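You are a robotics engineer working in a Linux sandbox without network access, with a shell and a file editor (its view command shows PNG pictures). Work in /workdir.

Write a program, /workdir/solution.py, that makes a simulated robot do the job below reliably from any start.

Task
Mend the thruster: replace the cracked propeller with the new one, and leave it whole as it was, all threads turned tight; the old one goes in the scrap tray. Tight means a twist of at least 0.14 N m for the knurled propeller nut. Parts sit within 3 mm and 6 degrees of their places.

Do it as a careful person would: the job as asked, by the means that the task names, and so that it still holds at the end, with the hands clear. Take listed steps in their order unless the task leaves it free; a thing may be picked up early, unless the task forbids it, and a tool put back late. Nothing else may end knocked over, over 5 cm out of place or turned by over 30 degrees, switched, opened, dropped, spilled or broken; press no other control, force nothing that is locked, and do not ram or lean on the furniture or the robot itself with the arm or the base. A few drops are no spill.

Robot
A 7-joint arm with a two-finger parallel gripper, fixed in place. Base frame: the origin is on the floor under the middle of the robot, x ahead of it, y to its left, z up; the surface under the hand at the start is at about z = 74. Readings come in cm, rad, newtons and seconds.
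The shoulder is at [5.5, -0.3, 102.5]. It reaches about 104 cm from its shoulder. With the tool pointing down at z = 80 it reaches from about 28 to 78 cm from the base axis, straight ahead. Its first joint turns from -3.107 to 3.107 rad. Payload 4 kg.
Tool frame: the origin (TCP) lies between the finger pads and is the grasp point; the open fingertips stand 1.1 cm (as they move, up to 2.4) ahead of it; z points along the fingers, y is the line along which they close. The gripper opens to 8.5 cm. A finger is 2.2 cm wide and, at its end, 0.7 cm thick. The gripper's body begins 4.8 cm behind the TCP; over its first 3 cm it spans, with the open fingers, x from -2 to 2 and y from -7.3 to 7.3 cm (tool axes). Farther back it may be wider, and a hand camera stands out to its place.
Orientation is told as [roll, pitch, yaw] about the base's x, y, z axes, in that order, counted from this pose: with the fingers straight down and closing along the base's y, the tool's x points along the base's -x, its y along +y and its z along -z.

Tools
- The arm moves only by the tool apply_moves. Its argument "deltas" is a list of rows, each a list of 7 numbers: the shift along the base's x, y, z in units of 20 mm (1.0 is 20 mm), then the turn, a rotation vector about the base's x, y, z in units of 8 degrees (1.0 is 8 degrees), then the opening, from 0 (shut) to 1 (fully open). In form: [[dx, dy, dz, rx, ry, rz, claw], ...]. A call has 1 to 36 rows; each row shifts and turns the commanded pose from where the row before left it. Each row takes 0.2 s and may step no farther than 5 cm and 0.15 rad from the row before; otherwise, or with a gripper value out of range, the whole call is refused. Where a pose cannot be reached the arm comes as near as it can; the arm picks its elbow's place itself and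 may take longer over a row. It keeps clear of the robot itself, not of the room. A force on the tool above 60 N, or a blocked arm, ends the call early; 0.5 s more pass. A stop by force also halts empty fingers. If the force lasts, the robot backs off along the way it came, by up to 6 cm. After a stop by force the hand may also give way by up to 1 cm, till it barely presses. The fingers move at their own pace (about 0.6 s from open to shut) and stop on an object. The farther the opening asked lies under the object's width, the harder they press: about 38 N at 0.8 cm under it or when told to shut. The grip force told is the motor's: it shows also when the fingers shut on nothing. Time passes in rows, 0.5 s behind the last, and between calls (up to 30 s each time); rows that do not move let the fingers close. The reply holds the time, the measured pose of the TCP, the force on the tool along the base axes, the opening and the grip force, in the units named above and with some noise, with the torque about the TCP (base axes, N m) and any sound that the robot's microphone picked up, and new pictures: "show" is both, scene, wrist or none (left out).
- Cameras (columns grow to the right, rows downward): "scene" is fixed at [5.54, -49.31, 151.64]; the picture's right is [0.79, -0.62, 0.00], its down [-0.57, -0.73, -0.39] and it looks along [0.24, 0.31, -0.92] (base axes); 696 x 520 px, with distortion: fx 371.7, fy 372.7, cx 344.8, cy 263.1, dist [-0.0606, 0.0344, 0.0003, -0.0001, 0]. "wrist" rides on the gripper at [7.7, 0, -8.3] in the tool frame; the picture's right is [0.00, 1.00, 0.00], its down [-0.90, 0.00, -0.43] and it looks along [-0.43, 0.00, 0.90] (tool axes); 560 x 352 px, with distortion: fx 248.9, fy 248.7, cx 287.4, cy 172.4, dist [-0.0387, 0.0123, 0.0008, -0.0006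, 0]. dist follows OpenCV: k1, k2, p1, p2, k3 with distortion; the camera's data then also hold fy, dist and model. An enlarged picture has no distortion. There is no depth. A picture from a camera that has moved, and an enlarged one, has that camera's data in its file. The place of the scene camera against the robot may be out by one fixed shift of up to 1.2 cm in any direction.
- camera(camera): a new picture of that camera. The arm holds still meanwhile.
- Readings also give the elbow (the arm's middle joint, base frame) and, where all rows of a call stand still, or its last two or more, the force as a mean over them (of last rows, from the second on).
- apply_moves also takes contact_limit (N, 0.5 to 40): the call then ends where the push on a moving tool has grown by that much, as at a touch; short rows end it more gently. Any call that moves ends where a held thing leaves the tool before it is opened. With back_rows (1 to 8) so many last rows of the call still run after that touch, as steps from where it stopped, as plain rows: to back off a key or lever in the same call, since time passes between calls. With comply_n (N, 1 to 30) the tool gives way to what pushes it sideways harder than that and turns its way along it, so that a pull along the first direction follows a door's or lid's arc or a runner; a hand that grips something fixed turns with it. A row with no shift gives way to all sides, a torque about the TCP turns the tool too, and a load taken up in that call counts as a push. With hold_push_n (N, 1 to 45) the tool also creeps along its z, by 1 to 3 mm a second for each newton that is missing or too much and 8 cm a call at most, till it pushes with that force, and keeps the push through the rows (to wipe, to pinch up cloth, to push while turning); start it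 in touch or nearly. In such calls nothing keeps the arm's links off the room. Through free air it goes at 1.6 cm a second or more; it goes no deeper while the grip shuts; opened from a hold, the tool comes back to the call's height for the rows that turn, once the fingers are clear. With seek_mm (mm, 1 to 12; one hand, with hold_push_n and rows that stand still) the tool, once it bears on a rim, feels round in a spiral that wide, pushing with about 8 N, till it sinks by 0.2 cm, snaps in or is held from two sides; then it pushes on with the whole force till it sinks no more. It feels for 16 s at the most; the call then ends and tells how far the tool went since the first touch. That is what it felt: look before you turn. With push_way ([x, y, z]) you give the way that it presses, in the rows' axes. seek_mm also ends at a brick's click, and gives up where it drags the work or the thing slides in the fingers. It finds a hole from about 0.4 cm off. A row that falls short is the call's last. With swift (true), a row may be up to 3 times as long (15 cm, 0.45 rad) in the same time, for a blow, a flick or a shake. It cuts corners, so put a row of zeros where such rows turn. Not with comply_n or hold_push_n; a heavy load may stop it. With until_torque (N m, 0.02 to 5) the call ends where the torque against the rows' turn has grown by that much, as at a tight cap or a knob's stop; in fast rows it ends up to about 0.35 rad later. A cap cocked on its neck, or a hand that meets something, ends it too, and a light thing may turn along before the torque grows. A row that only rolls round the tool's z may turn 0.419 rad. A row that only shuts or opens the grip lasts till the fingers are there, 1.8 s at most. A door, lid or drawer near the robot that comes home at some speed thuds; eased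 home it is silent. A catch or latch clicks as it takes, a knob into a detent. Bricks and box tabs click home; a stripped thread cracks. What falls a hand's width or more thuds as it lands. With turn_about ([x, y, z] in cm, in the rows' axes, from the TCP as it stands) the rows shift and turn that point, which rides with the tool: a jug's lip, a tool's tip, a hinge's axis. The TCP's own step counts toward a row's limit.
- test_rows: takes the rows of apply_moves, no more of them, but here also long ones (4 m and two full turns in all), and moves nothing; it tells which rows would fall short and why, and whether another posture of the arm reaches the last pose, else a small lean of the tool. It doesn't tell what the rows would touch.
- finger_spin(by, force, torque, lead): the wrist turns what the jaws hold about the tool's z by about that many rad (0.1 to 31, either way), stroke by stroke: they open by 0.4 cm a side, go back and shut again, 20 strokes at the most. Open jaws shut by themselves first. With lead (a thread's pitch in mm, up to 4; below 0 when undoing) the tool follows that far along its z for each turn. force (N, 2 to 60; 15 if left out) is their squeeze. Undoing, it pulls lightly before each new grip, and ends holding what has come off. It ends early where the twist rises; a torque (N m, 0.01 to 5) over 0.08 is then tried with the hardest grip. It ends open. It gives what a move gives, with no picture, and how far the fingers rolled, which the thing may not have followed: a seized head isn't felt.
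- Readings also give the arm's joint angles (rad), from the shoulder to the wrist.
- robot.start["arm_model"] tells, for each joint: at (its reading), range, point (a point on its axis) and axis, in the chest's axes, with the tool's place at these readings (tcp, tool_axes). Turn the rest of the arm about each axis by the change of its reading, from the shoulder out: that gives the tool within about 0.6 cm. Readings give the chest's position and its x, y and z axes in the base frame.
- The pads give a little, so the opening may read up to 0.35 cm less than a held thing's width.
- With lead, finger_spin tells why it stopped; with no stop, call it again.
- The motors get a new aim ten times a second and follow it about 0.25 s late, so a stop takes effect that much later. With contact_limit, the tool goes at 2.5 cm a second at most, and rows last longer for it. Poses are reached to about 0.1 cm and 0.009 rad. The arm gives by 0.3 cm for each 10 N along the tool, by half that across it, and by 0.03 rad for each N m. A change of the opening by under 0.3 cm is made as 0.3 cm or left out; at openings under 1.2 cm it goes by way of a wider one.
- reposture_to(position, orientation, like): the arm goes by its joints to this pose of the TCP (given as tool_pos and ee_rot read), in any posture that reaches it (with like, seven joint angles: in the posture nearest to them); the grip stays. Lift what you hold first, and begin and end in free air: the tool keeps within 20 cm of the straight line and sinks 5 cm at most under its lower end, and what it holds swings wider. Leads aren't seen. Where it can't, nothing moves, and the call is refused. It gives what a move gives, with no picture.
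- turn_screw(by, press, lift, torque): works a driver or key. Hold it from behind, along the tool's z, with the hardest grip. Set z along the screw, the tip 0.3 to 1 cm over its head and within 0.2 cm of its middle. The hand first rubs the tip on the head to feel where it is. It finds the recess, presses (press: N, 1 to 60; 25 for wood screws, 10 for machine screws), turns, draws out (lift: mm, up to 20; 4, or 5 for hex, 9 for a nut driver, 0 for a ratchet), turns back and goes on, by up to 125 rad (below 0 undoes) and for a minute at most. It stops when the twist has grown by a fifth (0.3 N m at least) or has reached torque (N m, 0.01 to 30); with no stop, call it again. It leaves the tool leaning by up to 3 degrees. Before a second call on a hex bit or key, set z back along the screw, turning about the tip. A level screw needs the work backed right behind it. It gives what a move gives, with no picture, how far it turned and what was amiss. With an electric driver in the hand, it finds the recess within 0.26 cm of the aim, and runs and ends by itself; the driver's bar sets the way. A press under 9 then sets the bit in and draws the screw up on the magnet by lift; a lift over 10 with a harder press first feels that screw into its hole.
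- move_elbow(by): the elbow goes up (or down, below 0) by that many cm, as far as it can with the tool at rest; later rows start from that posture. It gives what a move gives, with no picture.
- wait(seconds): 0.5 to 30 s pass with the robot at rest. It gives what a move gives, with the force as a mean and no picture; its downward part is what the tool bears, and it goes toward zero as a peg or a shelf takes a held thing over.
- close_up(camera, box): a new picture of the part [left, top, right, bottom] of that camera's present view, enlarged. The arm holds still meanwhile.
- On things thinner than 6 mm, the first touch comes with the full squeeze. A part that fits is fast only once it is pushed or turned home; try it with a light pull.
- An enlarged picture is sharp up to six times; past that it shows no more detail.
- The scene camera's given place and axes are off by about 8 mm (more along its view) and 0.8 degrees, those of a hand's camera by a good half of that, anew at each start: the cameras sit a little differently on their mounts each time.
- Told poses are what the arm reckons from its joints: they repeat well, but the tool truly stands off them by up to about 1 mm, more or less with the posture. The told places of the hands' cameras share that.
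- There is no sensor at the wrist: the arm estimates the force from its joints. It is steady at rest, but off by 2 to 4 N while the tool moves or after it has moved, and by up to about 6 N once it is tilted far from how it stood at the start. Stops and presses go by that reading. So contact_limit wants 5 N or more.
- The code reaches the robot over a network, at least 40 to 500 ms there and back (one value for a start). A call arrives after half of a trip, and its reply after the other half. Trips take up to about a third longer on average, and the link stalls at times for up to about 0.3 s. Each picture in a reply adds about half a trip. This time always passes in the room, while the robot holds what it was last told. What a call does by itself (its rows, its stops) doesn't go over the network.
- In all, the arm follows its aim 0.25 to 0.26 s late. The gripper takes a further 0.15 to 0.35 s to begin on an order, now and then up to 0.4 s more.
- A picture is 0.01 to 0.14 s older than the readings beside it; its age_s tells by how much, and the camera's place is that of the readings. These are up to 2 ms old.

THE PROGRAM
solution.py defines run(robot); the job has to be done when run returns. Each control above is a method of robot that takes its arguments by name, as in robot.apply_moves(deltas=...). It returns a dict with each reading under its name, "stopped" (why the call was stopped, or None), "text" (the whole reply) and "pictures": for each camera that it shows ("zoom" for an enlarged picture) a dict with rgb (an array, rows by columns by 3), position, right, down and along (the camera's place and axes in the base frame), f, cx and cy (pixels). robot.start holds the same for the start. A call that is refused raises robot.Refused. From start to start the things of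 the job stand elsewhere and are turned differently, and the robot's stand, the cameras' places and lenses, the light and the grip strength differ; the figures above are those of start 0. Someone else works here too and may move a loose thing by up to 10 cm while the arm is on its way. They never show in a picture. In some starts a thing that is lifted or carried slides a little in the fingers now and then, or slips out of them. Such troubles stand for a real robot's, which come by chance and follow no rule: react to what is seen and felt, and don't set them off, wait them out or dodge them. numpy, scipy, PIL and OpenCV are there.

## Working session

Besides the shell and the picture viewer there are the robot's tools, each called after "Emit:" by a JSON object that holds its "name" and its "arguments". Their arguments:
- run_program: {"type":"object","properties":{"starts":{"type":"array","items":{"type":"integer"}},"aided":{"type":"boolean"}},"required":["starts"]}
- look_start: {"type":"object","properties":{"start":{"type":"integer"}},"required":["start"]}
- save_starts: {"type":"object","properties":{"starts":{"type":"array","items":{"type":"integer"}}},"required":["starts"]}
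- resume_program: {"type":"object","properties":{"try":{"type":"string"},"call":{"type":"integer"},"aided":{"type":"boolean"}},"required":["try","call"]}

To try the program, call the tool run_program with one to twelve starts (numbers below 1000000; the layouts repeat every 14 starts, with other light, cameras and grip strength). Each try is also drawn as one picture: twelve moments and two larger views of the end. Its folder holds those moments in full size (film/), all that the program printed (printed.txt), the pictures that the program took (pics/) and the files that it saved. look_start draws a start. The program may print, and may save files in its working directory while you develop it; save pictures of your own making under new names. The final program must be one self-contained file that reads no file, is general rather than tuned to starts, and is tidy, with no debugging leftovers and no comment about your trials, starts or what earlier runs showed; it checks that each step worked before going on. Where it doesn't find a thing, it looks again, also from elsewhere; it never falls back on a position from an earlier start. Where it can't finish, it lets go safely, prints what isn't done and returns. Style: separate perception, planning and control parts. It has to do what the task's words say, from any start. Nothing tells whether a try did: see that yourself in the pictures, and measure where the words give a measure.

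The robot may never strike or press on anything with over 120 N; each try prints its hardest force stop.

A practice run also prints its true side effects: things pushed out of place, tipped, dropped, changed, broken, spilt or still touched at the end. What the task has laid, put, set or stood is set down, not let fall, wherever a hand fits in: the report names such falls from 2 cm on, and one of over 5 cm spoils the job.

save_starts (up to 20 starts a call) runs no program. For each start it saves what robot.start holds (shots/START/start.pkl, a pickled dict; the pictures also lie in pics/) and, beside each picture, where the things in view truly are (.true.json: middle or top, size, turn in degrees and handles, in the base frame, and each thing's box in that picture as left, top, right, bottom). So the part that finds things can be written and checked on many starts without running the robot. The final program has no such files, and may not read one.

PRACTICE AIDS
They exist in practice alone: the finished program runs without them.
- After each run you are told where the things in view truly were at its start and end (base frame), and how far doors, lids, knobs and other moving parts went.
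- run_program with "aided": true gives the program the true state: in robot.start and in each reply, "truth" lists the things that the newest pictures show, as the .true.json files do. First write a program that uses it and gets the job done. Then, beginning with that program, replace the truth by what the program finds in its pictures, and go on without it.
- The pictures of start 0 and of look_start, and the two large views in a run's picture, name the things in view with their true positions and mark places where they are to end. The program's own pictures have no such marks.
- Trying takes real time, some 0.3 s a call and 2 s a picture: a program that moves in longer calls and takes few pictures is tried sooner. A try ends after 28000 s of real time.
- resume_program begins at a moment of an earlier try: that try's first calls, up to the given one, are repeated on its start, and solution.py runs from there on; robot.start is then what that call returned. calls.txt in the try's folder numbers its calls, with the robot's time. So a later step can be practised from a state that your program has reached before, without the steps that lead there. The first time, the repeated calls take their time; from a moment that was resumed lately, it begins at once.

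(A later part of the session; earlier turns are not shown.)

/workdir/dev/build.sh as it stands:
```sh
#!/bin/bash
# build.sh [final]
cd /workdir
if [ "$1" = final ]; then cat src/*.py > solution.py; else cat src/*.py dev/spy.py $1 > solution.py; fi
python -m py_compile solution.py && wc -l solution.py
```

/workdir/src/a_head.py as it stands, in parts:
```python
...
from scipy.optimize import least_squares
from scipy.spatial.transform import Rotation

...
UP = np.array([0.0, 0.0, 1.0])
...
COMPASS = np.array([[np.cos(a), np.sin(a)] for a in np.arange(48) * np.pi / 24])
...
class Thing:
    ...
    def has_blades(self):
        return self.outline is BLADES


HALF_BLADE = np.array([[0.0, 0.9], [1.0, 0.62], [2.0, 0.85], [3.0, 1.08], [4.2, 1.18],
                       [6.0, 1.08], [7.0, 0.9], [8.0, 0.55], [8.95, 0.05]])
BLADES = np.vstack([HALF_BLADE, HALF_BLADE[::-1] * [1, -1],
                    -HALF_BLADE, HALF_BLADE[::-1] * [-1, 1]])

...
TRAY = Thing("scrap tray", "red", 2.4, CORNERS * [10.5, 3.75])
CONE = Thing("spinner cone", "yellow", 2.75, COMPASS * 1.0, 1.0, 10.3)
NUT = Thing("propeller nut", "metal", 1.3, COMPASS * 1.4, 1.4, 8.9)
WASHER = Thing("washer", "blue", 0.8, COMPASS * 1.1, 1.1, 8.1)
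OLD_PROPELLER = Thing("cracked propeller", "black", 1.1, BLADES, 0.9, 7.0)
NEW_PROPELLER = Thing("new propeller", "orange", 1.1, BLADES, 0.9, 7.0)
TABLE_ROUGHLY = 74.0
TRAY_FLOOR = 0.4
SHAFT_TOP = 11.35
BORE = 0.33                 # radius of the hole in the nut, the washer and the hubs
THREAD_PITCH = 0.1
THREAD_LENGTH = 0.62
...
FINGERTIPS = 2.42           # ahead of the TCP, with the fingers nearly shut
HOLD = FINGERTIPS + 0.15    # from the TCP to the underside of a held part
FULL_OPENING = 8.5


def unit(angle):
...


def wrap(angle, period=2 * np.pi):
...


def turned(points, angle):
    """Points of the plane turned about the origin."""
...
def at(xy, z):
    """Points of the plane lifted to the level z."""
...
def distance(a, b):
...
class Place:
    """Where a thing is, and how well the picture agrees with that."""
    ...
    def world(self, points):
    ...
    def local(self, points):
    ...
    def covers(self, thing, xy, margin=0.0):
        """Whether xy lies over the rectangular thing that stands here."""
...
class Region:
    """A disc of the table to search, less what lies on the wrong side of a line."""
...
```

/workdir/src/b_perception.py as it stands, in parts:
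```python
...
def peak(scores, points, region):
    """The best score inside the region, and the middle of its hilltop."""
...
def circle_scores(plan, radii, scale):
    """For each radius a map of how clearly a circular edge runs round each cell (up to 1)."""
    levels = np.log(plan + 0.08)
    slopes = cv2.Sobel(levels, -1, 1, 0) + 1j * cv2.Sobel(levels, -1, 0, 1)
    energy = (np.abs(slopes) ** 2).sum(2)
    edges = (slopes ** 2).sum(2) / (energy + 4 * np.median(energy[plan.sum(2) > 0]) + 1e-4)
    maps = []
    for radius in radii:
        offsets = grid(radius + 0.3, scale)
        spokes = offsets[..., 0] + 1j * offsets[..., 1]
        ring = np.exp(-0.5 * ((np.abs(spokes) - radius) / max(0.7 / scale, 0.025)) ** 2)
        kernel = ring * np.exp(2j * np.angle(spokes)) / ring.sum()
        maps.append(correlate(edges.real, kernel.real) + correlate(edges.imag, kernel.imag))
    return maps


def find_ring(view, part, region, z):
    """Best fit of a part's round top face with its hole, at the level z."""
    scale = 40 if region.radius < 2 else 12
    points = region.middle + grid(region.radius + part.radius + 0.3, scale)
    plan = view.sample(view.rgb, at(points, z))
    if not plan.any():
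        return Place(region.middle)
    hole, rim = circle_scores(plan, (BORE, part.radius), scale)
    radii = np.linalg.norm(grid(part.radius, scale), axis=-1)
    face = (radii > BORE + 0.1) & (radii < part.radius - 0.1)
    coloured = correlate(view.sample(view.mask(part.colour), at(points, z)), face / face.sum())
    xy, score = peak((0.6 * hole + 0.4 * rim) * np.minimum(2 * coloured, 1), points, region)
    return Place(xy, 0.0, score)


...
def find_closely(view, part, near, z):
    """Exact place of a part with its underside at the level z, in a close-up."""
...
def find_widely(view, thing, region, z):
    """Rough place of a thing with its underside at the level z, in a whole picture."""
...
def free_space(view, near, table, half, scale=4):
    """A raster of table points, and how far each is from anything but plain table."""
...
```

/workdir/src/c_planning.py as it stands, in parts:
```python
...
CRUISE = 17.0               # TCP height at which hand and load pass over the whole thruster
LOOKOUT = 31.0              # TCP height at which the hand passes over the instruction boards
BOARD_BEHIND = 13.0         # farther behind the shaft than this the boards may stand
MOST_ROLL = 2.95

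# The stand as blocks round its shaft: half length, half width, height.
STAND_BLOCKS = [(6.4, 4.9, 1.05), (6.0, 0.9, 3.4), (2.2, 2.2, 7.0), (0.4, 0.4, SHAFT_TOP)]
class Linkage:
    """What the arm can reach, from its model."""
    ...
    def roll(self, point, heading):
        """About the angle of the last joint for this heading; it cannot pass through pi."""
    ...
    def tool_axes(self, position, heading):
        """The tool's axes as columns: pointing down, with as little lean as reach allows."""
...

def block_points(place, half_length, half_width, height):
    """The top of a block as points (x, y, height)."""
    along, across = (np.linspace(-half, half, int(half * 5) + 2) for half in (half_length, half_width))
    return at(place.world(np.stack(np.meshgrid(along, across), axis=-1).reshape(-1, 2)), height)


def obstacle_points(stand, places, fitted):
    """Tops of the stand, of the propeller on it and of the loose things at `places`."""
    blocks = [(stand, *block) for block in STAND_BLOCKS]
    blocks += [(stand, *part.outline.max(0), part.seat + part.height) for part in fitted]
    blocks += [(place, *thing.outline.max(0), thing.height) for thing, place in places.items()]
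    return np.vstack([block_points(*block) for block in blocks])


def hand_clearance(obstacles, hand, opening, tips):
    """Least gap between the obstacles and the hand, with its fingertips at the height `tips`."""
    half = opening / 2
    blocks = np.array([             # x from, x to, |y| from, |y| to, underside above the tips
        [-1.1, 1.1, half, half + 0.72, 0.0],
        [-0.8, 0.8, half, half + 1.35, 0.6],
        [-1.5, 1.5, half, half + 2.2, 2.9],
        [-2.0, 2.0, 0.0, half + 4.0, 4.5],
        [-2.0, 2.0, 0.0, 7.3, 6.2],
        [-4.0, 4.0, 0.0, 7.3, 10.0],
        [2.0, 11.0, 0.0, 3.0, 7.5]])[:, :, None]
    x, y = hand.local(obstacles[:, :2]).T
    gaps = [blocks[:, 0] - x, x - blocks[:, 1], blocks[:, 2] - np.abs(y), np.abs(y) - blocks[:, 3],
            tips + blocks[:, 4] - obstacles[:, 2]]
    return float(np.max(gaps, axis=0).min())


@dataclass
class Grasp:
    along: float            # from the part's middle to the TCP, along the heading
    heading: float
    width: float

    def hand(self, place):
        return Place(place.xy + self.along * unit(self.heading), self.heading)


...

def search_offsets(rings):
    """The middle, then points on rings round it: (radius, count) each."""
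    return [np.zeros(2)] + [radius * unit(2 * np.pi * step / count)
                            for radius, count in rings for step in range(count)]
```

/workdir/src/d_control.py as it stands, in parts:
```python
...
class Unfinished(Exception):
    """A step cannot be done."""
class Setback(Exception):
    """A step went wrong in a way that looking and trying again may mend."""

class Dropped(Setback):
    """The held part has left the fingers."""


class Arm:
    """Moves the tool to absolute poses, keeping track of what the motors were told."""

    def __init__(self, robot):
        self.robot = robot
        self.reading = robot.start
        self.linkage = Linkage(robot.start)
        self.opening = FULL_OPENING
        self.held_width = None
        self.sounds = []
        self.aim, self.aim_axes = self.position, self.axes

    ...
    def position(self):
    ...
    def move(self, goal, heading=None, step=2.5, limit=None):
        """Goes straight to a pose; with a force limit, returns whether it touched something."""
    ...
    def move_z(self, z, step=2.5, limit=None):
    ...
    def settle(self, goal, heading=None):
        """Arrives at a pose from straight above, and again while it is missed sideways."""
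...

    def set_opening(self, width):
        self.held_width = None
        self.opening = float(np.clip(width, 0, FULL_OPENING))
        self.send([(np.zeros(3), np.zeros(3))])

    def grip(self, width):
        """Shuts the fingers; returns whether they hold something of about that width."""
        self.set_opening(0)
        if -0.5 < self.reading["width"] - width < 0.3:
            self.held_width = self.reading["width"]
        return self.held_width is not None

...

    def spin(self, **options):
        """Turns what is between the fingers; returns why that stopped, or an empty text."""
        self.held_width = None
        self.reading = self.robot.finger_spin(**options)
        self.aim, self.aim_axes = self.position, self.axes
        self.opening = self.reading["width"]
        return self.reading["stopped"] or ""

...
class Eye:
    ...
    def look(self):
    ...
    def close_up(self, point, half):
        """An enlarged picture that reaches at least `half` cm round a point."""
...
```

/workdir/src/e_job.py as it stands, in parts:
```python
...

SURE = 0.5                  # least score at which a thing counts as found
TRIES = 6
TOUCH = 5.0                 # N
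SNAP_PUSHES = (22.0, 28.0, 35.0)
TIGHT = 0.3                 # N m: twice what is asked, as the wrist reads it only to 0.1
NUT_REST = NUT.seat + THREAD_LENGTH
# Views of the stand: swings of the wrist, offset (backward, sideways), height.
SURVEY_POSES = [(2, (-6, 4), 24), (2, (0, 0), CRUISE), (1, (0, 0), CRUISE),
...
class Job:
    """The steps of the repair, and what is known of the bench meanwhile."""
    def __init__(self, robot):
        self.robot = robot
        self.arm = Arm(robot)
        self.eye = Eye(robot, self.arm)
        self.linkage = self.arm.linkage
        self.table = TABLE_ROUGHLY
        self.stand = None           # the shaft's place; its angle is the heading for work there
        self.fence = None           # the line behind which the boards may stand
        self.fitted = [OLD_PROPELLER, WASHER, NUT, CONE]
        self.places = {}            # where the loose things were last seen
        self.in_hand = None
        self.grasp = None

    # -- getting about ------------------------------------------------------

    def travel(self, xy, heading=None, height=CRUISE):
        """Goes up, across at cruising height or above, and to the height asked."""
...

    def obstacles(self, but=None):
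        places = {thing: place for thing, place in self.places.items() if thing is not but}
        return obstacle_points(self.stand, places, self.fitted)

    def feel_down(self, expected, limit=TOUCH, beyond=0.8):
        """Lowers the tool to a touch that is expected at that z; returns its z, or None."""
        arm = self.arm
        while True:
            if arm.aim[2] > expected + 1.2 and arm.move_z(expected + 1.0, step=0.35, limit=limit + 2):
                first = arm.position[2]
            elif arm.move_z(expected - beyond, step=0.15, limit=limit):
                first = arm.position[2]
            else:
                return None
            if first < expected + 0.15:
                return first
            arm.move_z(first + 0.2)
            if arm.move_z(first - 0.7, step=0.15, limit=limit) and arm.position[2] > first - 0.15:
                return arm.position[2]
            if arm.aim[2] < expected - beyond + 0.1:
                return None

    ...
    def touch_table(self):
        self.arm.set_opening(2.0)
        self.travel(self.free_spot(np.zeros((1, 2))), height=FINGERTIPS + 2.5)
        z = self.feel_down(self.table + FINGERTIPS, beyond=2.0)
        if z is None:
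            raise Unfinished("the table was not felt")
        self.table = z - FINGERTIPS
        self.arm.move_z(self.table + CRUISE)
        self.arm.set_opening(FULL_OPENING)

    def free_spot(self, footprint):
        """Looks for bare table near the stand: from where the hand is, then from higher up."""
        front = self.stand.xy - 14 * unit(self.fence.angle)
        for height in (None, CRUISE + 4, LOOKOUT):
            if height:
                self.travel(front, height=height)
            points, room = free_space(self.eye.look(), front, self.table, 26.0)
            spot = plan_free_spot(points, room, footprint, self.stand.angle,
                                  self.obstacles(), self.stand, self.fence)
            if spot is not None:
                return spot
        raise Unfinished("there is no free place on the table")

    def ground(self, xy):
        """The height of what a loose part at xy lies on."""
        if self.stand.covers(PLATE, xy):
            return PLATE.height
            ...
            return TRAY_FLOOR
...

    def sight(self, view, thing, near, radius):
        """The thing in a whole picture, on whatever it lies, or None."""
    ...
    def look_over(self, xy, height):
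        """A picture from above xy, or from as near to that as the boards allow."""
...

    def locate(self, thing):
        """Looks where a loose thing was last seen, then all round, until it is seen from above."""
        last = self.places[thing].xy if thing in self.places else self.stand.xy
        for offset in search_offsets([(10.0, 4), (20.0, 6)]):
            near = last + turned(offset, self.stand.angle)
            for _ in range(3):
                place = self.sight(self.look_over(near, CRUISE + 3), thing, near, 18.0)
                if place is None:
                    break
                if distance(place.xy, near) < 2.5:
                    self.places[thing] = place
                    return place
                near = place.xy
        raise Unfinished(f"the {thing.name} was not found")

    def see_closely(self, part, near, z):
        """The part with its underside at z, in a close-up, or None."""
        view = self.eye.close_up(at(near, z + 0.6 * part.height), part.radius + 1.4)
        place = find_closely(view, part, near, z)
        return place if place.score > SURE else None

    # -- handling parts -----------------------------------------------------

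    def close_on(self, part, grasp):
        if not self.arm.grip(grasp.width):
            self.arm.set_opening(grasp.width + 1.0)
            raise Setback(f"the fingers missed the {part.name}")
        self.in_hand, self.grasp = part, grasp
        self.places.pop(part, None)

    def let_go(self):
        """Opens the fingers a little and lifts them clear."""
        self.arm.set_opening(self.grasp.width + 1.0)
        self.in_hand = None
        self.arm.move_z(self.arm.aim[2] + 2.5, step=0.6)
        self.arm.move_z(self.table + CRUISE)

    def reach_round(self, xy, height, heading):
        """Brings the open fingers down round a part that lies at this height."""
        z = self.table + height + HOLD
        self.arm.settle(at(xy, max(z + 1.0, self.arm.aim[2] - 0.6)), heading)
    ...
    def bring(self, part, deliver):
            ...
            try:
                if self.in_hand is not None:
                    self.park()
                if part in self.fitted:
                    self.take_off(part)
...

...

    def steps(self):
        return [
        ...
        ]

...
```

```bash
cd /workdir && cp -r src dev/src_v1 && python - <<'E'
import re
def sub(f,a,b,n=1):
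    s=open(f).read(); assert s.count(a)>=1,(f,a); assert n!=1 or s.count(a)==1,(f,a,s.count(a)); open(f,'w').write(s.replace(a,b))
f='src/b_perception.py'
sub(f,"""    hole, rim = circle_scores(plan, (BORE, part.radius), scale)
""","""    hole, rim = np.maximum(circle_scores(plan, (BORE, part.radius), scale), 0)
""")
sub(f,"peak((0.6 * hole + 0.4 * rim) * np.minimum","peak(np.sqrt(hole * rim) * np.minimum")
sub(f,"""    levels = np.log(plan + 0.08)
""","""    levels = np.log(cv2.GaussianBlur(plan, (0, 0), scale / 40) + 0.08)
""")
f='src/c_planning.py'
s=open(f).read()
head=s[:s.index('def block_points')]
tail='''def block_points(place, half_length, half_width, height):
    """The top of a block as points (x, y, height)."""
    along, across = (np.linspace(-half, half, int(half * 5) + 2) for half in (half_length, half_width))
    return at(place.world(np.stack(np.meshgrid(along, across), axis=-1).reshape(-1, 2)), height)


def loose_points(thing, place):
    """The top of a loose thing as points; of the tray, only its rim."""
    points = block_points(place, *thing.outline.max(0), thing.height)
    if thing is TRAY:
        return points[(np.abs(place.local(points[:, :2])) > thing.outline.max(0) - 0.5).any(1)]
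    return points


class Planner:
    """Chooses headings and places among the stand, what is fitted on it and the loose things."""

    def __init__(self, linkage, stand, fence, fitted, places):
        self.linkage, self.stand, self.fence = linkage, stand, fence
        blocks = STAND_BLOCKS + [(*part.outline.max(0), part.seat + part.height) for part in fitted]
        self.obstacles = np.vstack([block_points(stand, *block) for block in blocks]
                                   + [loose_points(*item) for item in places.items()])

    def room(self, hand, opening, tips):
        """Least gap between the obstacles and the hand, with its fingertips at the height `tips`."""
        half = opening / 2
        blocks = np.array([             # x from, x to, |y| from, |y| to, underside above the tips
            [-FINGER_WIDTH / 2, FINGER_WIDTH / 2, half, half + FINGER_THICKNESS, 0.0],
            [-0.8, 0.8, half, half + 1.35, 0.6],
            [-1.5, 1.5, half, half + 2.2, 2.9],
            [-2.0, 2.0, 0.0, half + 4.0, 4.5],
            [-2.0, 2.0, 0.0, 7.3, 6.2],
            [-4.0, 4.0, 0.0, 7.3, 10.0],
            [2.0, 11.0, 0.0, 3.0, 7.5]])[:, :, None]
        x, y = hand.local(self.obstacles[:, :2]).T
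        gaps = [blocks[:, 0] - x, x - blocks[:, 1], blocks[:, 2] - np.abs(y), np.abs(y) - blocks[:, 3],
                tips + blocks[:, 4] - self.obstacles[:, 2]]
        return float(np.max(gaps, axis=0).min())

    def hand(self, xy, opening, tips, blades=None):
        """The handiest heading at xy (along the blades, if given), with its room as the score."""
        usual = self.stand.angle
        headings = usual + np.arange(24) * np.pi / 12 if blades is None else (blades, blades + np.pi)
        lean, azimuth = self.linkage.lean(at(xy, TABLE_ROUGHLY + HOLD)), self.linkage.azimuth(xy)

        def cost(hand):
            camera_beyond = self.fence.local(hand.world([11.0, 0.0]))[0]
            return (30 * max(2 * LEAST_ROOM - hand.score, 0) + 0.3 * max(camera_beyond, 0)
                    + 0.2 * abs(wrap(hand.angle - usual)) + 20 * lean * abs(np.sin(hand.angle - azimuth))
                    + 50 * (abs(self.linkage.roll(xy, hand.angle)) > MOST_ROLL))

        return min((Place(xy, heading, self.room(Place(xy, heading), opening, tips))
                    for heading in headings), key=cost)

    def grasp(self, part, place, height):
        """The hand's place for gripping a part that lies at this height."""
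        return self.hand(place.xy, part.opening, height + HOLD - FINGERTIPS,
                         place.angle if part.has_blades else None)

    def slide(self, part, place, height):
        """Where to slide a part so that the fingers have room, without running it into anything."""
        tops = self.obstacles[:, 2]
        walls = cKDTree(self.obstacles[(tops > height + 0.1) & (tops < NEW_PROPELLER.seat + 0.1), :2])
        outline = place.world(part.outline)
        least_gap = min(walls.query(outline)[0].min(), 0.6) - 0.1
        open_table = self.stand.xy - IN_FRONT * unit(self.fence.angle)

        def cost(shift):
            gap = min(walls.query(outline + shift * share)[0].min() for share in np.linspace(0.1, 1, 10))
            room = self.grasp(part, Place(place.xy + shift, place.angle), height).score
            return (30 * max(least_gap - gap, 0) + 5 * max(1.0 - room, 0) + 0.3 * np.linalg.norm(shift)
                    + 0.1 * distance(place.xy + shift, open_table))

        return place.xy + min((length * way for length in (2.0, 4.0, 7.0) for way in COMPASS[::3]),
                              key=cost)

    def free_spot(self, points, bare, half_length):
        """The spot nearest the stand with bare table round a thing that long, or None."""
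        scale = 1 / distance(points[0, 0], points[0, 1])
        least = bare
        for along in np.linspace(-half_length, half_length, 5):
            shift = along * scale * unit(self.stand.angle)
            least = np.minimum(least, cv2.warpAffine(bare, np.c_[np.eye(2), -shift], bare.shape[::-1]))
        in_front = self.fence.local(points)[..., 0] < -BOARD_BEHIND
        for margin in (3.5, 2.5):
            spots = points[(least > margin) & in_front]
            for xy in spots[np.argsort(np.linalg.norm(spots - self.stand.xy, axis=1))][::9]:
                if self.room(Place(xy, self.stand.angle), 5.0, 0.0) > 1.5:
                    return xy
        return None


'''+s[s.index('def search_offsets'):]
head=head.replace("MOST_ROLL = 2.95\n","IN_FRONT = 14.0             # this far in front of the shaft the table is open\nLEAST_ROOM = 0.15           # between the hand and what it must not touch\nMOST_ROLL = 2.95\n")
head=head.rstrip('\n')+'''

    def tcp_over(self, tips, heading, opening):
        """The TCP that puts the fingertips round this point and none of their corners lower."""
        axes = self.tool_axes(tips + FINGERTIPS * UP, heading)
        sag = np.abs(axes[2, :2]) @ [FINGER_WIDTH / 2, opening / 2 + FINGER_THICKNESS]
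        return tips - FINGERTIPS * axes[:, 2] + sag * UP


'''
open(f,'w').write(head+tail)
f='src/a_head.py'
sub(f,"from scipy.spatial.transform","from scipy.spatial import cKDTree\nfrom scipy.spatial.transform")
sub(f,"""        return self.outline is BLADES
""","""        return self.outline is BLADES

    @property
    def opening(self):
        \"\"\"How wide the fingers open to pass round it.\"\"\"
        return 2 * self.radius + 1.0
""")
sub(f,"FULL_OPENING = 8.5\n","FINGER_WIDTH = 2.2\nFINGER_THICKNESS = 0.72\nFULL_OPENING = 8.5\n")
f='src/d_control.py'
sub(f,'''class Dropped(Setback):
    """The held part has left the fingers."""
''','''class Dropped(Setback):
    """The held part has left the fingers."""


class Missed(Setback):
    """The fingers did not get hold of a part."""


class Lost(Setback):
    """A thing is nowhere to be seen."""
''')
sub(f,"        self.held_width = None\n        self.sounds","        self.load = None            # the part that is gripped\n        self.sounds")
sub(f,"""    def set_opening(self, width):
        self.held_width = None
""","""    def set_opening(self, width):
        self.load = None
""")
s=open(f).read()
a=s.index("    def grip(self"); b=s.index("    def spin(")
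s=s[:a]+'''    def grip(self, part):
        """Shuts the fingers on a part, and opens them again if they hold nothing of its width."""
        self.set_opening(0)
        if not -0.5 < self.reading["width"] - 2 * part.radius < 0.3:
            self.set_opening(part.opening)
            raise Missed("the fingers did not close on it")
        self.load = part

    def check_load(self):
        if self.load is not None and self.reading["width"] < 0.8 * self.load.radius:
            self.load = None
            raise Dropped("it left the fingers")

'''+s[b:]
s=s.replace("        self.held_width = None\n        self.reading = self.robot.finger_spin","        self.load = None\n        self.reading = self.robot.finger_spin")
assert 'held_width' not in s
open(f,'w').write(s)
E
python - <<'E'
f='/workdir/src/e_job.py'
s=open(f).read()
def sub(a,b):
    global s
    assert s.count(a)==1,(a,s.count(a)); s=s.replace(a,b)
def between(a,b,new):
    global s
    i=s.index(a); j=s.index(b,i); s=s[:i]+new+s[j:]
sub("""SURE = 0.5                  # least score at which a thing counts as found
""","""SURE = 0.5                  # least score at which a thing counts as found
SURE_RING = 0.75            # the same for the nut and the washer, which have look-alikes
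FAINT = 0.25                # the same for a part in the fingers' shadow or on the shaft
""")
sub("""NUT_REST = NUT.seat + THREAD_LENGTH
""","""# Heights at which the parts come to rest when they are slid on: the nut and the cone not yet home.
RESTS = {NEW_PROPELLER: NEW_PROPELLER.seat, WASHER: WASHER.seat,
         NUT: NUT.seat + THREAD_LENGTH, CONE: CONE.seat + 0.12}
""")
sub("""        self.in_hand = None
        self.grasp = None

""","\n")
between("    def obstacles(self","    def feel_down",'''    def planner(self, but=None):
        places = {thing: place for thing, place in self.places.items() if thing is not but}
        return Planner(self.linkage, self.stand, self.fence, self.fitted, places)

''')
sub("self.free_spot(np.zeros((1, 2)))","self.free_spot(0.0)")
between("    def free_spot(self","    def ground",'''    def free_spot(self, half_length):
        """Looks for bare table near the stand: from where the hand is, then from higher up."""
        front = self.stand.xy - IN_FRONT * unit(self.fence.angle)
        for height in (None, CRUISE + 4, LOOKOUT):
            if height:
                self.travel(front, height=height)
            points, bare = free_space(self.eye.look(), front, self.table, 26.0)
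            spot = self.planner().free_spot(points, bare, half_length)
            if spot is not None:
                return spot
        raise Unfinished("there is no free place on the table")

''')
between("    def locate(self","    def steps(self",'''    def locate(self, thing):
        """Looks where a loose thing was last seen, then all round, until it is seen from above."""
        last = self.places[thing].xy if thing in self.places else self.stand.xy
        for offset in search_offsets([(10.0, 4), (20.0, 6)]):
            near = last + turned(offset, self.stand.angle)
            for _ in range(3):
                place = self.sight(self.look_over(near, CRUISE + 3), thing, near, 18.0)
                if place is None:
                    break
                if distance(place.xy, near) > 2.5:
                    near = place.xy
                elif thing in (NUT, WASHER) and place.score < SURE_RING:
                    break
                else:
                    self.places[thing] = place
                    return place
        raise Lost(f"the {thing.name} was not found")

    def see_closely(self, part, near, z):
        """The best fit of the part with its underside at z, in a close-up."""
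        view = self.eye.close_up(at(near, z + 0.6 * part.height), part.radius + 1.4)
        return find_closely(view, part, near, z)

    def blade_heading(self, propeller):
        """The heading along a propeller on the shaft; the stand's, where it does not show clearly."""
        self.travel(self.stand.xy)
        blades = find_widely(self.eye.look(), propeller, Region(self.stand.xy, 1.0),
                             self.table + propeller.seat)
        return self.stand.angle + (blades.score > SURE) * wrap(blades.angle - self.stand.angle, np.pi)

    def check_seated(self, part):
        self.travel(self.stand.xy)
        place = self.see_closely(part, self.stand.xy, self.table + part.seat)
        if place.score < FAINT or distance(place.xy, self.stand.xy) > 0.2:
            raise Setback("it is not seen in its seat")

    # -- handling parts -----------------------------------------------------

    def let_go(self):
        """Opens the fingers a little and lifts them clear."""
        self.arm.set_opening(self.arm.reading["width"] + 1.0)
        self.arm.move_z(self.arm.aim[2] + 2.5, step=0.6)
        self.arm.move_z(self.table + CRUISE)

    def hover(self, part, hand, height):
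        """Brings the open fingers just over a part that lies at this height."""
        tips = at(hand.xy, self.table + height + part.height + 2.0)
        goal = self.linkage.tcp_over(tips, hand.angle, part.opening)
        self.arm.set_opening(part.opening)
        self.travel(goal[:2], hand.angle)
        if self.arm.move_z(goal[2], step=0.5, limit=TOUCH + 3):
            raise Missed("the hand met something on its way down")

    def take_hold(self, part, hand, height):
        """From just over a part, brings the fingers down round it and grips it."""
        arm = self.arm
        tips = at(hand.xy, self.table + height + HOLD - FINGERTIPS)
        goal = self.linkage.tcp_over(tips, hand.angle, part.opening)
        arm.settle(goal + (part.height + 1.0) * UP, hand.angle)
        if arm.move_z(goal[2], step=0.3, limit=TOUCH + 1) and arm.position[2] > goal[2] + 0.2:
            raise Missed("the fingers met something on their way down")
        arm.grip(part)

    def slide_clear(self, part, place, height):
        """Draws a part over the table with the shut fingertips pressed lightly on its top."""
        arm, planner, top = self.arm, self.planner(part), height + part.height
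        goal = planner.slide(part, place, height)
        heading = planner.hand(place.xy, 0.0, top).angle
        press = self.linkage.tcp_over(at(place.xy, self.table + top), heading, 0.0)
        self.travel(press[:2], heading)
        arm.set_opening(0)
        z = self.feel_down(press[2], beyond=0.5)
        if z is None:
            raise Setback("it is no longer there")
        arm.move_z(z - 0.4)
        arm.move(arm.aim + at(goal - place.xy, 0), step=0.3)
        arm.move_z(z + 1.5, step=0.5)
        self.places[part] = Place(goal, place.angle)

    def pick_up(self, part, awkward):
        """Picks a loose part up, first moving it where it is hemmed in, awkward or far out."""
        for _ in range(TRIES):
            place = self.locate(part)
            height = self.ground(place.xy)
            hand = self.planner(part).grasp(part, place, height)
            if part is not CONE and (awkward or hand.score < LEAST_ROOM):
                self.slide_clear(part, place, height)
                awkward = False
                continue
            self.hover(part, hand, height)
            if part is not OLD_PROPELLER:
                seen = self.see_closely(part, place.xy, self.table + height)
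                if seen.score < SURE:
                    raise Setback("it is no longer there")
                hand.xy = seen.xy
            self.take_hold(part, hand, height)
            del self.places[part]
            upright = self.linkage.lean(self.arm.aim) < 0.02
            self.arm.move_z(self.arm.aim[2] + 2.0, step=0.5)
            if upright:
                return
            self.park()
        raise Unfinished(f"the {part.name} cannot be picked up")

    def park(self):
        """Sets the held part down on a free spot."""
        part = self.arm.load
        if self.arm.aim[2] < self.table + CRUISE - 0.5:
            self.travel(self.arm.aim[:2])
        self.travel(self.free_spot(part.outline[:, 0].max()), height=HOLD + 4.0)
        z = self.feel_down(self.table + HOLD)
        if z is None or z > self.table + HOLD + 1.5:
            raise Setback("it did not come to rest on the table")
        self.places[part] = Place(self.arm.position[:2], self.arm.heading)
        self.let_go()

    def take_off(self, part):
        """Takes the topmost part off the shaft."""
        hand = Place(self.stand.xy, self.blade_heading(part) if part.has_blades else self.stand.angle)
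        self.hover(part, hand, part.seat)
        self.take_hold(part, hand, part.seat)
        if part is NUT:
            self.unscrew()
        self.fitted.remove(part)
        self.arm.move_z(self.table + SHAFT_TOP + HOLD + 0.8, step=0.3)
        self.travel(self.stand.xy)

    def face_nut(self, turned_up):
        """Puts the open fingers squarely round the nut, which is that many rad from its seat."""
        height = NUT.seat + np.clip(turned_up / (2 * np.pi) * THREAD_PITCH, 0, THREAD_LENGTH)
        self.arm.move(at(self.stand.xy, self.table + height + HOLD), self.stand.angle)

    def unscrew(self):
        turned_up = 0.0
        for _ in range(TRIES):
            stop = self.arm.spin(by=-4 * np.pi, force=30, lead=-10 * THREAD_PITCH)
            if "come off" in stop:
                self.arm.grip(NUT)
                return
            turned_up -= self.arm.reading["fingers rolled"]
            self.face_nut(turned_up)
        raise Unfinished("the nut does not come off")

    def screw_down(self):
        """Runs the nut down its thread until a further try no longer turns it."""
        turned_up = THREAD_LENGTH / THREAD_PITCH * 2 * np.pi
        for _ in range(TRIES + 2):
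            stop = self.arm.spin(by=4 * np.pi, force=15, torque=TIGHT, lead=10 * THREAD_PITCH)
            rolled = self.arm.reading["fingers rolled"]
            turned_up -= rolled
            if "torque" in stop and rolled < 1.0:
                if turned_up > 2 * np.pi:
                    raise Setback("it binds before it is down")
                return
            self.face_nut(turned_up)
        raise Setback("it does not come tight")

    def put_on(self):
        """Slides the held part down the shaft, feeling round the tip if it does not go on.

        A touch on the tip also tells how far the part has slid down in the fingers.
        """
        arm, part, hold = self.arm, self.arm.load, HOLD
        self.travel(self.stand.xy)
        for nudge in [np.zeros(2)] + search_offsets([(0.14, 6), (0.26, 8)]):
            seen = self.see_closely(part, arm.position[:2], arm.position[2] - hold)
            if seen.score < FAINT or distance(seen.xy, arm.position[:2]) > 0.7:
                raise Setback("it sits badly in the fingers")
            tip, rest = self.table + hold + np.array([SHAFT_TOP, RESTS[part]])
            xy = self.stand.xy - (seen.xy - arm.position[:2]) + turned(nudge, self.stand.angle)
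            arm.settle(at(xy, tip + 1.2))
            z = self.feel_down(rest, limit=TOUCH + 2)
            if z is not None and z < max(rest + 0.4, tip - 1.0):
                self.fitted.append(part)
                return
            if z is not None and 0.15 < abs(z - tip) < 1.0:
                hold += z - tip
            arm.move_z(tip + 1.5, step=0.4)
        raise Setback("it does not go on the shaft")

    # -- the steps ----------------------------------------------------------

    def free_hand(self):
        if self.arm.load in self.fitted:
            self.let_go()
        elif self.arm.load is not None:
            self.park()

    def rethink(self, part, setback):
        """Decides whether to seek a part on the shaft or on the table after a setback."""
        here = self.arm.position[:2]
        if self.arm.load is not None or not isinstance(setback, (Dropped, Missed, Lost)):
            return
        if part in self.fitted:
            self.fitted.remove(part)
        if isinstance(setback, Lost) or (isinstance(setback, Dropped)
                                         and distance(here, self.stand.xy) < 6.0):
            self.fitted.append(part)
            self.places.pop(part, None)
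        else:
            self.places.setdefault(part, Place(here))

    def bring(self, part, deliver):
        """Fetches a part from wherever it is and delivers it, starting afresh after a setback."""
        awkward = False
        for _ in range(TRIES + 2):
            try:
                self.free_hand()
                if part in self.fitted:
                    self.take_off(part)
                else:
                    self.pick_up(part, awkward)
                deliver()
                return
            except Setback as setback:
                print(f"The {part.name}: {setback}; looking again")
                awkward = isinstance(setback, Missed) and part not in self.fitted
                self.rethink(part, setback)
        raise Unfinished(f"the {part.name} could not be brought to its place")

    def scrap(self):
        """Lays the held propeller lengthwise in the tray, and sees that it lies there."""
        tray = self.locate(TRAY)
        azimuth = self.linkage.azimuth(tray.xy)
        heading = azimuth + wrap(tray.angle - azimuth, np.pi)
        tips = at(tray.xy, self.table + TRAY_FLOOR + HOLD - FINGERTIPS)
        goal = self.linkage.tcp_over(tips, heading, 0.0)
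        self.travel(goal[:2], heading, TRAY.height + HOLD + 2.5)
        z = self.feel_down(goal[2])
        if z is None or z > goal[2] + 1.5:
            raise Setback("it did not reach the tray's floor")
        self.places[OLD_PROPELLER] = Place(tray.xy, tray.angle)
        self.let_go()
        self.arm.set_opening(FULL_OPENING)
        tray, propeller = self.locate(TRAY), self.locate(OLD_PROPELLER)
        if not all(tray.covers(TRAY, tip) for tip in propeller.world([[8.9, 0], [-8.9, 0]])):
            raise Setback("it does not lie in the tray")

    def fit_propeller(self):
        """Seats the held propeller and turns it to lie along the stand, as the old one did."""
        self.put_on()
        for _ in range(3):
            self.let_go()
            self.check_seated(NEW_PROPELLER)
            hand = Place(self.stand.xy, self.blade_heading(NEW_PROPELLER))
            if abs(hand.angle - self.stand.angle) < 0.04:
                return
            self.hover(NEW_PROPELLER, hand, NEW_PROPELLER.seat)
            self.take_hold(NEW_PROPELLER, hand, NEW_PROPELLER.seat)
            self.arm.move(self.arm.aim, self.stand.angle)
        raise Setback("it lies askew")

    def fit_washer(self):
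        self.put_on()
        self.let_go()
        self.check_seated(WASHER)

    def fit_nut(self):
        """Puts the nut on its thread, takes it afresh on the shaft's axis and tightens it."""
        self.put_on()
        self.arm.set_opening(NUT.opening)
        self.face_nut(np.inf)
        self.arm.grip(NUT)
        self.arm.move_z(self.arm.aim[2] - 0.8, step=0.15, limit=TOUCH)
        self.screw_down()
        self.let_go()
        self.check_seated(NUT)

    def fit_cone(self):
        """Puts the cone on the shaft's tip and pushes it home."""
        self.arm.sounds.clear()
        self.put_on()
        for push in SNAP_PUSHES:
            self.arm.move_z(self.arm.aim[2] - 3.0, step=0.15, limit=push)
            if "snap" in " ".join(self.arm.sounds):
                break
        else:
            raise Setback("it does not snap home")
        self.let_go()
        self.check_seated(CONE)

''')
sub("""        if self.in_hand is not None:
            self.park()
        self.travel(self.stand.xy - 12 * unit(self.fence.angle), height=CRUISE + 8)""","""        self.free_hand()
        self.travel(self.stand.xy - IN_FRONT * unit(self.fence.angle), height=CRUISE + 8)""")
open(f,'w').write(s)
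E
cat > /workdir/dev/spy.py <<'E'


# ======================= DEV ONLY =======================
import traceback as _tb, inspect as _insp, pickle as _pk, json as _js, os as _os
_log = open('log.txt', 'a', buffering=1)
def _L(*a): print(*a, file=_log)
np.set_printoptions(precision=3, suppress=True, linewidth=200)
_T = {t.name: t for t in (TRAY, CONE, NUT, WASHER, OLD_PROPELLER, NEW_PROPELLER)}
_J = []
def _pl(p): return None if p is None else (np.array(p.xy), float(p.angle))
def _state():
    j = _J[0]; a = j.arm
    return dict(table=j.table, stand=_pl(j.stand), fence=_pl(j.fence), fitted=[p.name for p in j.fitted], places={t.name: _pl(p) for t, p in j.places.items()},
                mount=j.eye.mount, white=j.eye.white, opening=a.opening, load=a.load and a.load.name, aim=a.aim, aim_axes=a.aim_axes)
class _Spy:
    def __init__(s, r): s._r = r; s.start = r.start; s.Refused = r.Refused; s.n = 0; s.last = r.start; s.seen = {}; s.st = open('states.pkl', 'ab')
    def __getattr__(s, name):
        f = getattr(s._r, name)
        def call(**k):
            if _J: _pk.dump((s.n, _state(), {a: b for a, b in s.last.items() if a not in ('pictures', 'truth')}), s.st); s.st.flush()
            s.n += 1
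            st = [fr.function for fr in _insp.stack(0)[1:9] if fr.function not in ('send', '<genexpr>', '<lambda>', 'move_z', 'run', '_run0', 'w', 'bring', '<module>', '_run_code')]
            try: r = f(**k)
            except s.Refused as e: _L(s.n, name, 'REFUSED', e); raise
            kk = {a: b for a, b in k.items() if a not in ('deltas', 'camera')}
            if 'tool_pos' in r:
                s.last = r
                extra = [l for l in r['text'].split('\n') if not l.startswith(('t:', 'tool_pos', 'ee_rot', 'ft_force', 'wrist_torque', 'width', 'grip_force', 'joint', 'elbow', 'chest', 'mean force', 'stopped'))]
                _L(s.n, '<'.join(st[:3]), kk or '', 't', r['t'], r['tool_pos'], r['ee_rot'], 'F', r['ft_force'], 'w', r['width'], 'j3,7', r['joint angles'][2], r['joint angles'][6], r['stopped'] or '', '|'.join(extra))
            else: _L(s.n, '<'.join(st[:3]), name, kk or '')
            for t in r.get('truth', []):
                if 'centre' in t or 'top' in t:
                    v = (t.get('centre', t.get('top')), t.get('yaw'), t.get('tilt'))
                    if s.seen.get(t['name']) != v and r.get('pictures'):
                        s.seen[t['name']] = v
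                        _L('      TRUE', t['name'], *v, 'rel', np.round(np.array(v[0]) - s.last['tool_pos'], 2))
            return r
        return call
def _trace(name, owner=None):
    f = getattr(owner, name) if owner else globals()[name]
    def w(*a, **k):
        r = f(*a, **k)
        _L('      ', name, [x.name for x in a if isinstance(x, Thing)], r)
        return r
    if owner: setattr(owner, name, w)
    else: globals()[name] = w
for _n in ('find_widely', 'find_closely', 'calibrate'): _trace(_n)
_trace('slide', Planner); _trace('free_spot', Planner); _trace('hover', Job)
_init0 = Job.__init__
def _init(self, robot): _init0(self, robot); _J.append(self)
Job.__init__ = _init
_print0 = print
def print(*a, **k):
    _print0(*a, **k)
    if 'file' not in k: _print0('   >>>', *a, file=_log)
_run0 = run
def run(robot):
    _pk.dump({a: b for a, b in robot.start.items()}, open('start.pkl', 'wb'))
    try: _run0(_Spy(robot))
    except Exception: _L(_tb.format_exc()); print(_tb.format_exc()[-600:])
def _resume(robot, d, n):
    """the Job as it was after call n of the try in d"""
    f = open(d + '/states.pkl', 'rb'); spy = _Spy(robot); spy.start = _pk.load(open(d + '/start.pkl', 'rb')); spy.n = n
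    while True:
        k, s, last = _pk.load(f)
        if k == n: break
    _pk.dump(spy.start, open('start.pkl', 'wb'))
    j = Job(spy); a = j.arm; P = lambda p: Place(*p)
    j.table, j.stand, j.fence = s['table'], P(s['stand']), P(s['fence'])
    j.fitted = [_T[x] for x in s['fitted']]; j.places = {_T[x]: P(p) for x, p in s['places'].items()}
    j.eye.mount, j.eye.white = s['mount'], s['white']
    a.reading = spy.last = last; a.opening, a.load, a.aim, a.aim_axes = s['opening'], _T.get(s['load']), s['aim'], s['aim_axes']
    return j
E
cd /workdir && dev/build.sh && python - <<'E'
exec(open('/workdir/dev/off.py').read())
st=pickle.load(open('/workdir/shots/6/start.pkl','rb')); L=Linkage(st)
stand=Place(np.array([31.02,-59.3]),-2.355); fence=Place(stand.xy+13*unit(-0.785),-0.785)
P=Planner(L,stand,fence,[],{TRAY:Place(np.array([16.2,-71.6]),2.47)})
pl=Place(np.array([37.9,-53.85]),2.4); t=time.time()
print(P.grasp(NEW_PROPELLER,pl,0)); g=P.slide(NEW_PROPELLER,pl,0); print(g,g-pl.xy,time.time()-t,P.hand(pl.xy,0,1.1), P.grasp(NEW_PROPELLER,Place(g,2.4),0))
pl=Place(stand.world([-7.7,1.0])); t=time.time();print(P.grasp(WASHER,pl,0)); g=P.slide(WASHER,pl,0); print(stand.local(g),time.time()-t)
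E
```

```text
1305 solution.py
Place(xy=array([ 37.9 , -53.85]), angle=2.4, score=-0.6500000000000004)
[ 39.314 -52.436] [1.414 1.414] 0.032755136489868164 Place(xy=array([ 37.9 , -53.85]), angle=np.float64(-1.8314012244017013), score=0.6000000000000001) Place(xy=array([ 39.314, -52.436]), angle=2.4, score=1.0311717754855478)
Place(xy=array([ 37.166, -54.555]), angle=np.float64(0.7865926535897931), score=0.19999999999999574)
[-9.549  0.237] 0.244842529296875
```

Emit:
{"name": "run_program", "arguments": {"starts": [6,3,1,5,7,9,12,13], "aided": true}}

```text
start 6: the program ran to its end; ended at 789 s after 257 calls; force stops 0; side effects: none; picture: runs/019_start6/film.png
truly, at the start (base frame, cm): new propeller middle [37.8, -53.8, 74.5], turned -43.0 degrees; knurled propeller nut middle [31.0, -59.3, 83.6], turned -135.0 degrees; yellow spinner cone middle [31.0, -59.3, 85.6], turned -135.0 degrees; cracked propeller middle [31.0, -59.3, 81.5], turned -135.0 degrees; scrap tray top [16.2, -71.6, 74.4], turned -39.0 degrees
truly, at the end (base frame, cm): new propeller middle [31.0, -59.2, 81.5], turned 45.0 degrees; blue clamp washer middle [31.0, -59.3, 82.5], turned -135.0 degrees; knurled propeller nut middle [31.0, -59.3, 83.6], turned -135.0 degrees; yellow spinner cone middle [31.0, -59.3, 85.6], turned -135.0 degrees; thruster leaflet middle [48.2, -80.4, 87.3], turned -129.0 degrees
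Done: find the thruster
Done: take the cone off
Done: unscrew the nut
Done: take the washer off
Done: scrap the cracked propeller
Done: fit the new propeller
Done: put the washer back
Done: tighten the nut
Done: put the cone back

start 3: the program ran to its end; ended at 902 s after 274 calls; force stops 0; side effects: none; picture: runs/019_start3/film.png
truly, at the start (base frame, cm): new propeller middle [75.4, -16.1, 74.5], turned 86.0 degrees; knurled propeller nut middle [68.8, -20.0, 83.6], turned -90.0 degrees; yellow spinner cone middle [68.8, -20.0, 85.6], turned -90.0 degrees; cracked propeller middle [68.8, -20.0, 81.5], turned -90.0 degrees; scrap tray top [63.6, -34.5, 74.4], turned -17.0 degrees
truly, at the end (base frame, cm): new propeller middle [68.8, -20.1, 81.5], turned 90.0 degrees; blue clamp washer middle [68.8, -20.0, 82.5], turned -90.0 degrees; knurled propeller nut middle [68.8, -20.0, 83.6], turned -113.0 degrees; yellow spinner cone middle [68.8, -20.0, 85.6], turned -115.0 degrees; cracked propeller middle [63.7, -34.6, 74.9], turned -17.0 degrees; scrap tray top [63.6, -34.5, 74.4], turned -17.0 degrees; scrap tray middle [63.6, -34.5, 75.2], turned -17.0 degrees; blue rubber damper middle [61.8, -53.5, 75.3], turned -90.0 degrees; blue rubber damper middle [67.8, -53.5, 75.3], turned -90.0 degrees; thruster leaflet middle [96.9, -20.4, 87.3], turned -86.0 degrees
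Done: find the thruster
Done: take the cone off
Done: unscrew the nut
Done: take the washer off
Done: scrap the cracked propeller
Done: fit the new propeller
Done: put the washer back
Done: tighten the nut
Done: put the cone back

start 1: the program ran to its end; ended at 754 s after 239 calls; force stops 0; side effects: none; picture: runs/019_start1/film.png
truly, at the start (base frame, cm): new propeller middle [18.9, -50.4, 74.5], turned 30.0 degrees; blue clamp washer middle [23.9, -59.3, 82.5], turned -135.0 degrees; knurled propeller nut middle [23.9, -59.3, 83.6], turned -135.0 degrees; yellow spinner cone middle [23.9, -59.3, 85.6], turned -135.0 degrees; cracked propeller middle [23.9, -59.3, 81.5], turned -135.0 degrees; scrap tray top [7.7, -72.9, 74.4], turned -55.0 degrees; address label middle [58.7, -30.5, 81.5], turned -135.0 degrees; label feeder middle [61.9, -33.7, 77.7], turned -135.0 degrees
truly, at the end (base frame, cm): new propeller middle [23.9, -59.3, 81.5], turned 44.0 degrees; blue clamp washer middle [23.9, -59.2, 82.5], turned -135.0 degrees; knurled propeller nut middle [23.9, -59.3, 83.6], turned -157.0 degrees; yellow spinner cone middle [23.9, -59.3, 85.6], turned -135.0 degrees; cracked propeller middle [7.6, -72.9, 74.9], turned -54.0 degrees; scrap tray top [7.7, -72.9, 74.4], turned -55.0 degrees; scrap tray middle [7.7, -72.9, 75.2], turned -55.0 degrees; blue rubber damper middle [-4.8, -78.0, 75.3], turned -135.0 degrees; blue rubber damper middle [-0.5, -82.2, 75.3], turned -135.0 degrees; thruster leaflet middle [44.4, -78.2, 87.3], turned -134.0 degrees
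Done: find the thruster
Done: take the cone off
Done: unscrew the nut
Done: take the washer off
Done: scrap the cracked propeller
Done: fit the new propeller
Done: put the washer back
Done: tighten the nut
Done: put the cone back

start 5: the program ran to its end; ended at 768 s after 253 calls; force stops 0; side effects: none; picture: runs/019_start5/film.png
truly, at the start (base frame, cm): new propeller middle [26.7, -64.8, 74.5], turned 81.0 degrees; knurled propeller nut middle [10.0, -58.8, 83.6], turned 180.0 degrees; yellow spinner cone middle [10.0, -58.8, 85.6], turned -180.0 degrees; cracked propeller middle [10.0, -58.8, 81.5], turned 180.0 degrees; scrap tray top [-0.8, -58.0, 74.4], turned -91.0 degrees; blue rubber damper middle [-23.5, -51.8, 75.3], turned -180.0 degrees; blue rubber damper middle [-29.5, -51.8, 75.3], turned 180.0 degrees; blue rubber damper middle [-23.5, -57.8, 75.3], turned -180.0 degrees; scrap tray middle [-0.8, -58.0, 75.2], turned -91.0 degrees; blue rubber damper middle [-29.5, -57.8, 75.3], turned 180.0 degrees
truly, at the end (base frame, cm): new propeller middle [10.0, -58.8, 81.5], turned 0.0 degrees; blue clamp washer middle [9.9, -58.8, 82.5], turned -111.0 degrees; knurled propeller nut middle [10.0, -58.8, 83.6], turned -67.0 degrees; yellow spinner cone middle [10.0, -58.8, 85.6], turned -156.0 degrees; cracked propeller middle [-0.8, -58.0, 74.9], turned 89.0 degrees; scrap tray top [-0.8, -58.0, 74.4], turned -91.0 degrees; scrap tray middle [-0.8, -58.0, 75.2], turned -91.0 degrees; blue rubber damper middle [-23.5, -51.8, 75.3], turned -180.0 degrees; blue rubber damper middle [-23.5, -57.8, 75.3], turned -180.0 degrees; thruster leaflet middle [13.9, -86.0, 87.3], turned 178.0 degrees
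Done: find the thruster
Done: take the cone off
Done: unscrew the nut
Done: take the washer off
Done: scrap the cracked propeller
Done: fit the new propeller
The washer: it is no longer there; looking again
Done: put the washer back
Done: tighten the nut
Done: put the cone back

start 7: the program ran to its end; ended at 806 s after 258 calls; force stops 0; side effects: none; picture: runs/019_start7/film.png
truly, at the start (base frame, cm): new propeller middle [42.2, -52.2, 74.5], turned 171.0 degrees; knurled propeller nut middle [31.0, -59.3, 83.6], turned -135.0 degrees; yellow spinner cone middle [31.0, -59.3, 85.6], turned -135.0 degrees; cracked propeller middle [31.0, -59.3, 81.5], turned -135.0 degrees; scrap tray top [19.0, -70.9, 74.4], turned -21.0 degrees
truly, at the end (base frame, cm): new propeller middle [31.0, -59.3, 81.5], turned -136.0 degrees; blue clamp washer middle [31.0, -59.3, 82.5], turned -135.0 degrees; knurled propeller nut middle [31.0, -59.3, 83.6], turned -138.0 degrees; yellow spinner cone middle [31.0, -59.3, 85.6], turned -135.0 degrees; cracked propeller middle [19.0, -71.1, 74.9], turned -22.0 degrees; scrap tray top [19.0, -70.9, 74.4], turned -21.0 degrees; scrap tray middle [19.0, -70.9, 75.2], turned -21.0 degrees; blue rubber damper middle [2.3, -78.0, 75.3], turned -135.0 degrees; blue rubber damper middle [6.6, -82.2, 75.3], turned -135.0 degrees; thruster leaflet middle [53.6, -76.4, 87.3], turned -136.0 degrees
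Done: find the thruster
Done: take the cone off
Done: unscrew the nut
Done: take the washer off
Done: scrap the cracked propeller
Done: fit the new propeller
Done: put the washer back
Done: tighten the nut
Done: put the cone back

start 9: the program ran to its end; ended at 1009 s after 409 calls; force stops 0; side effects: none; picture: runs/019_start9/film.png
truly, at the start (base frame, cm): new propeller middle [32.4, -40.1, 74.5], turned 41.0 degrees; blue clamp washer middle [27.4, -62.8, 82.5], turned -135.0 degrees; knurled propeller nut middle [27.4, -62.8, 83.6], turned -135.0 degrees; yellow spinner cone middle [27.4, -62.8, 85.6], turned -135.0 degrees; cracked propeller middle [27.4, -62.8, 81.5], turned -135.0 degrees; scrap tray top [17.8, -71.6, 74.4], turned -33.0 degrees
truly, at the end (base frame, cm): new propeller middle [27.4, -62.8, 81.5], turned 45.0 degrees; blue clamp washer middle [27.4, -62.8, 82.5], turned -135.0 degrees; knurled propeller nut middle [27.4, -62.8, 83.6], turned -138.0 degrees; yellow spinner cone middle [27.4, -62.8, 85.6], turned -135.0 degrees; cracked propeller middle [17.6, -71.7, 74.9], turned -33.0 degrees; scrap tray top [17.8, -71.6, 74.4], turned -33.0 degrees; scrap tray middle [17.8, -71.6, 75.2], turned -33.0 degrees; thruster leaflet middle [50.7, -78.1, 87.3], turned -141.0 degrees
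truly, parts that move: teal mailer right inner wall turns from 90 (shut) to 0 (open) degrees: 0 at the start, 0 to 0 on the way, 0 at the end; teal mailer right wall top turns from 90 (shut) to 0 (open) degrees: 0 at the start, 0 to 0 on the way, 0 at the end
Done: find the thruster
Done: take the cone off
Done: unscrew the nut
Done: take the washer off
Done: scrap the cracked propeller
Done: fit the new propeller
Done: put the washer back
Done: tighten the nut
The spinner cone: it does not go on the shaft; looking again
Done: put the cone back

start 12: the program ran to its end; ended at 903 s after 313 calls; force stops 0; side effects: none; picture: runs/019_start12/film.png
truly, at the start (base frame, cm): new propeller middle [27.9, -44.9, 74.5], turned 58.0 degrees; blue clamp washer middle [34.5, -55.7, 82.5], turned -135.0 degrees; knurled propeller nut middle [34.5, -55.7, 83.6], turned -135.0 degrees; yellow spinner cone middle [34.5, -55.7, 85.6], turned -135.0 degrees; cracked propeller middle [34.5, -55.7, 81.5], turned -135.0 degrees; scrap tray top [17.5, -62.9, 74.4], turned -40.0 degrees; scrap tray middle [17.5, -62.9, 75.2], turned -40.0 degrees
truly, at the end (base frame, cm): new propeller middle [34.5, -55.8, 81.5], turned 45.0 degrees; blue clamp washer middle [34.4, -55.8, 82.5], turned -135.0 degrees; knurled propeller nut middle [34.5, -55.7, 83.6], turned -136.0 degrees; yellow spinner cone middle [34.5, -55.7, 85.6], turned -135.0 degrees; cracked propeller middle [17.6, -63.2, 74.9], turned -40.0 degrees; scrap tray top [17.5, -62.9, 74.4], turned -40.0 degrees; scrap tray middle [17.5, -62.9, 75.2], turned -40.0 degrees; blue rubber damper middle [5.9, -74.5, 75.3], turned -135.0 degrees; blue rubber damper middle [10.1, -78.7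, 75.3], turned -135.0 degrees; thruster leaflet middle [49.5, -79.1, 87.3], turned -134.0 degrees
Done: find the thruster
Done: take the cone off
Done: unscrew the nut
Done: take the washer off
Done: scrap the cracked propeller
Done: fit the new propeller
Done: put the washer back
Done: tighten the nut
Done: put the cone back

start 13: the program ran to its end; ended at 766 s after 245 calls; force stops 0; side effects: none; picture: runs/019_start13/film.png
truly, at the start (base frame, cm): new propeller middle [53.8, -42.6, 74.5], turned 8.0 degrees; blue clamp washer middle [38.0, -52.2, 82.5], turned -135.0 degrees; knurled propeller nut middle [38.0, -52.2, 83.6], turned -135.0 degrees; yellow spinner cone middle [38.0, -52.2, 85.6], turned -135.0 degrees; cracked propeller middle [38.0, -52.2, 81.5], turned -135.0 degrees; scrap tray top [28.8, -63.0, 74.4], turned -15.0 degrees; scrap tray middle [28.8, -63.0, 75.2], turned -15.0 degrees
truly, at the end (base frame, cm): new propeller middle [38.0, -52.3, 81.5], turned 45.0 degrees; blue clamp washer middle [38.0, -52.2, 82.5], turned -167.0 degrees; knurled propeller nut middle [38.0, -52.2, 83.6], turned -138.0 degrees; yellow spinner cone middle [38.0, -52.2, 85.6], turned -135.0 degrees; cracked propeller middle [28.9, -63.2, 74.9], turned -15.0 degrees; scrap tray top [28.9, -63.0, 74.4], turned -15.0 degrees; scrap tray middle [28.9, -63.0, 75.2], turned -15.0 degrees; blue rubber damper middle [9.4, -70.9, 75.3], turned -135.0 degrees; blue rubber damper middle [13.6, -75.2, 75.3], turned -135.0 degrees; thruster leaflet middle [61.1, -67.1, 87.3], turned -129.0 degrees
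truly, parts that move: teal mailer right inner wall turns from 90 (shut) to 0 (open) degrees: 0 at the start, 0 to 0 on the way, 0 at the end; teal mailer right wall top turns from 90 (shut) to 0 (open) degrees: 0 at the start, 0 to 0 on the way, 0 at the end
Done: find the thruster
Done: take the cone off
Done: unscrew the nut
Done: take the washer off
Done: scrap the cracked propeller
Done: fit the new propeller
Done: put the washer back
Done: tighten the nut
Done: put the cone back
```

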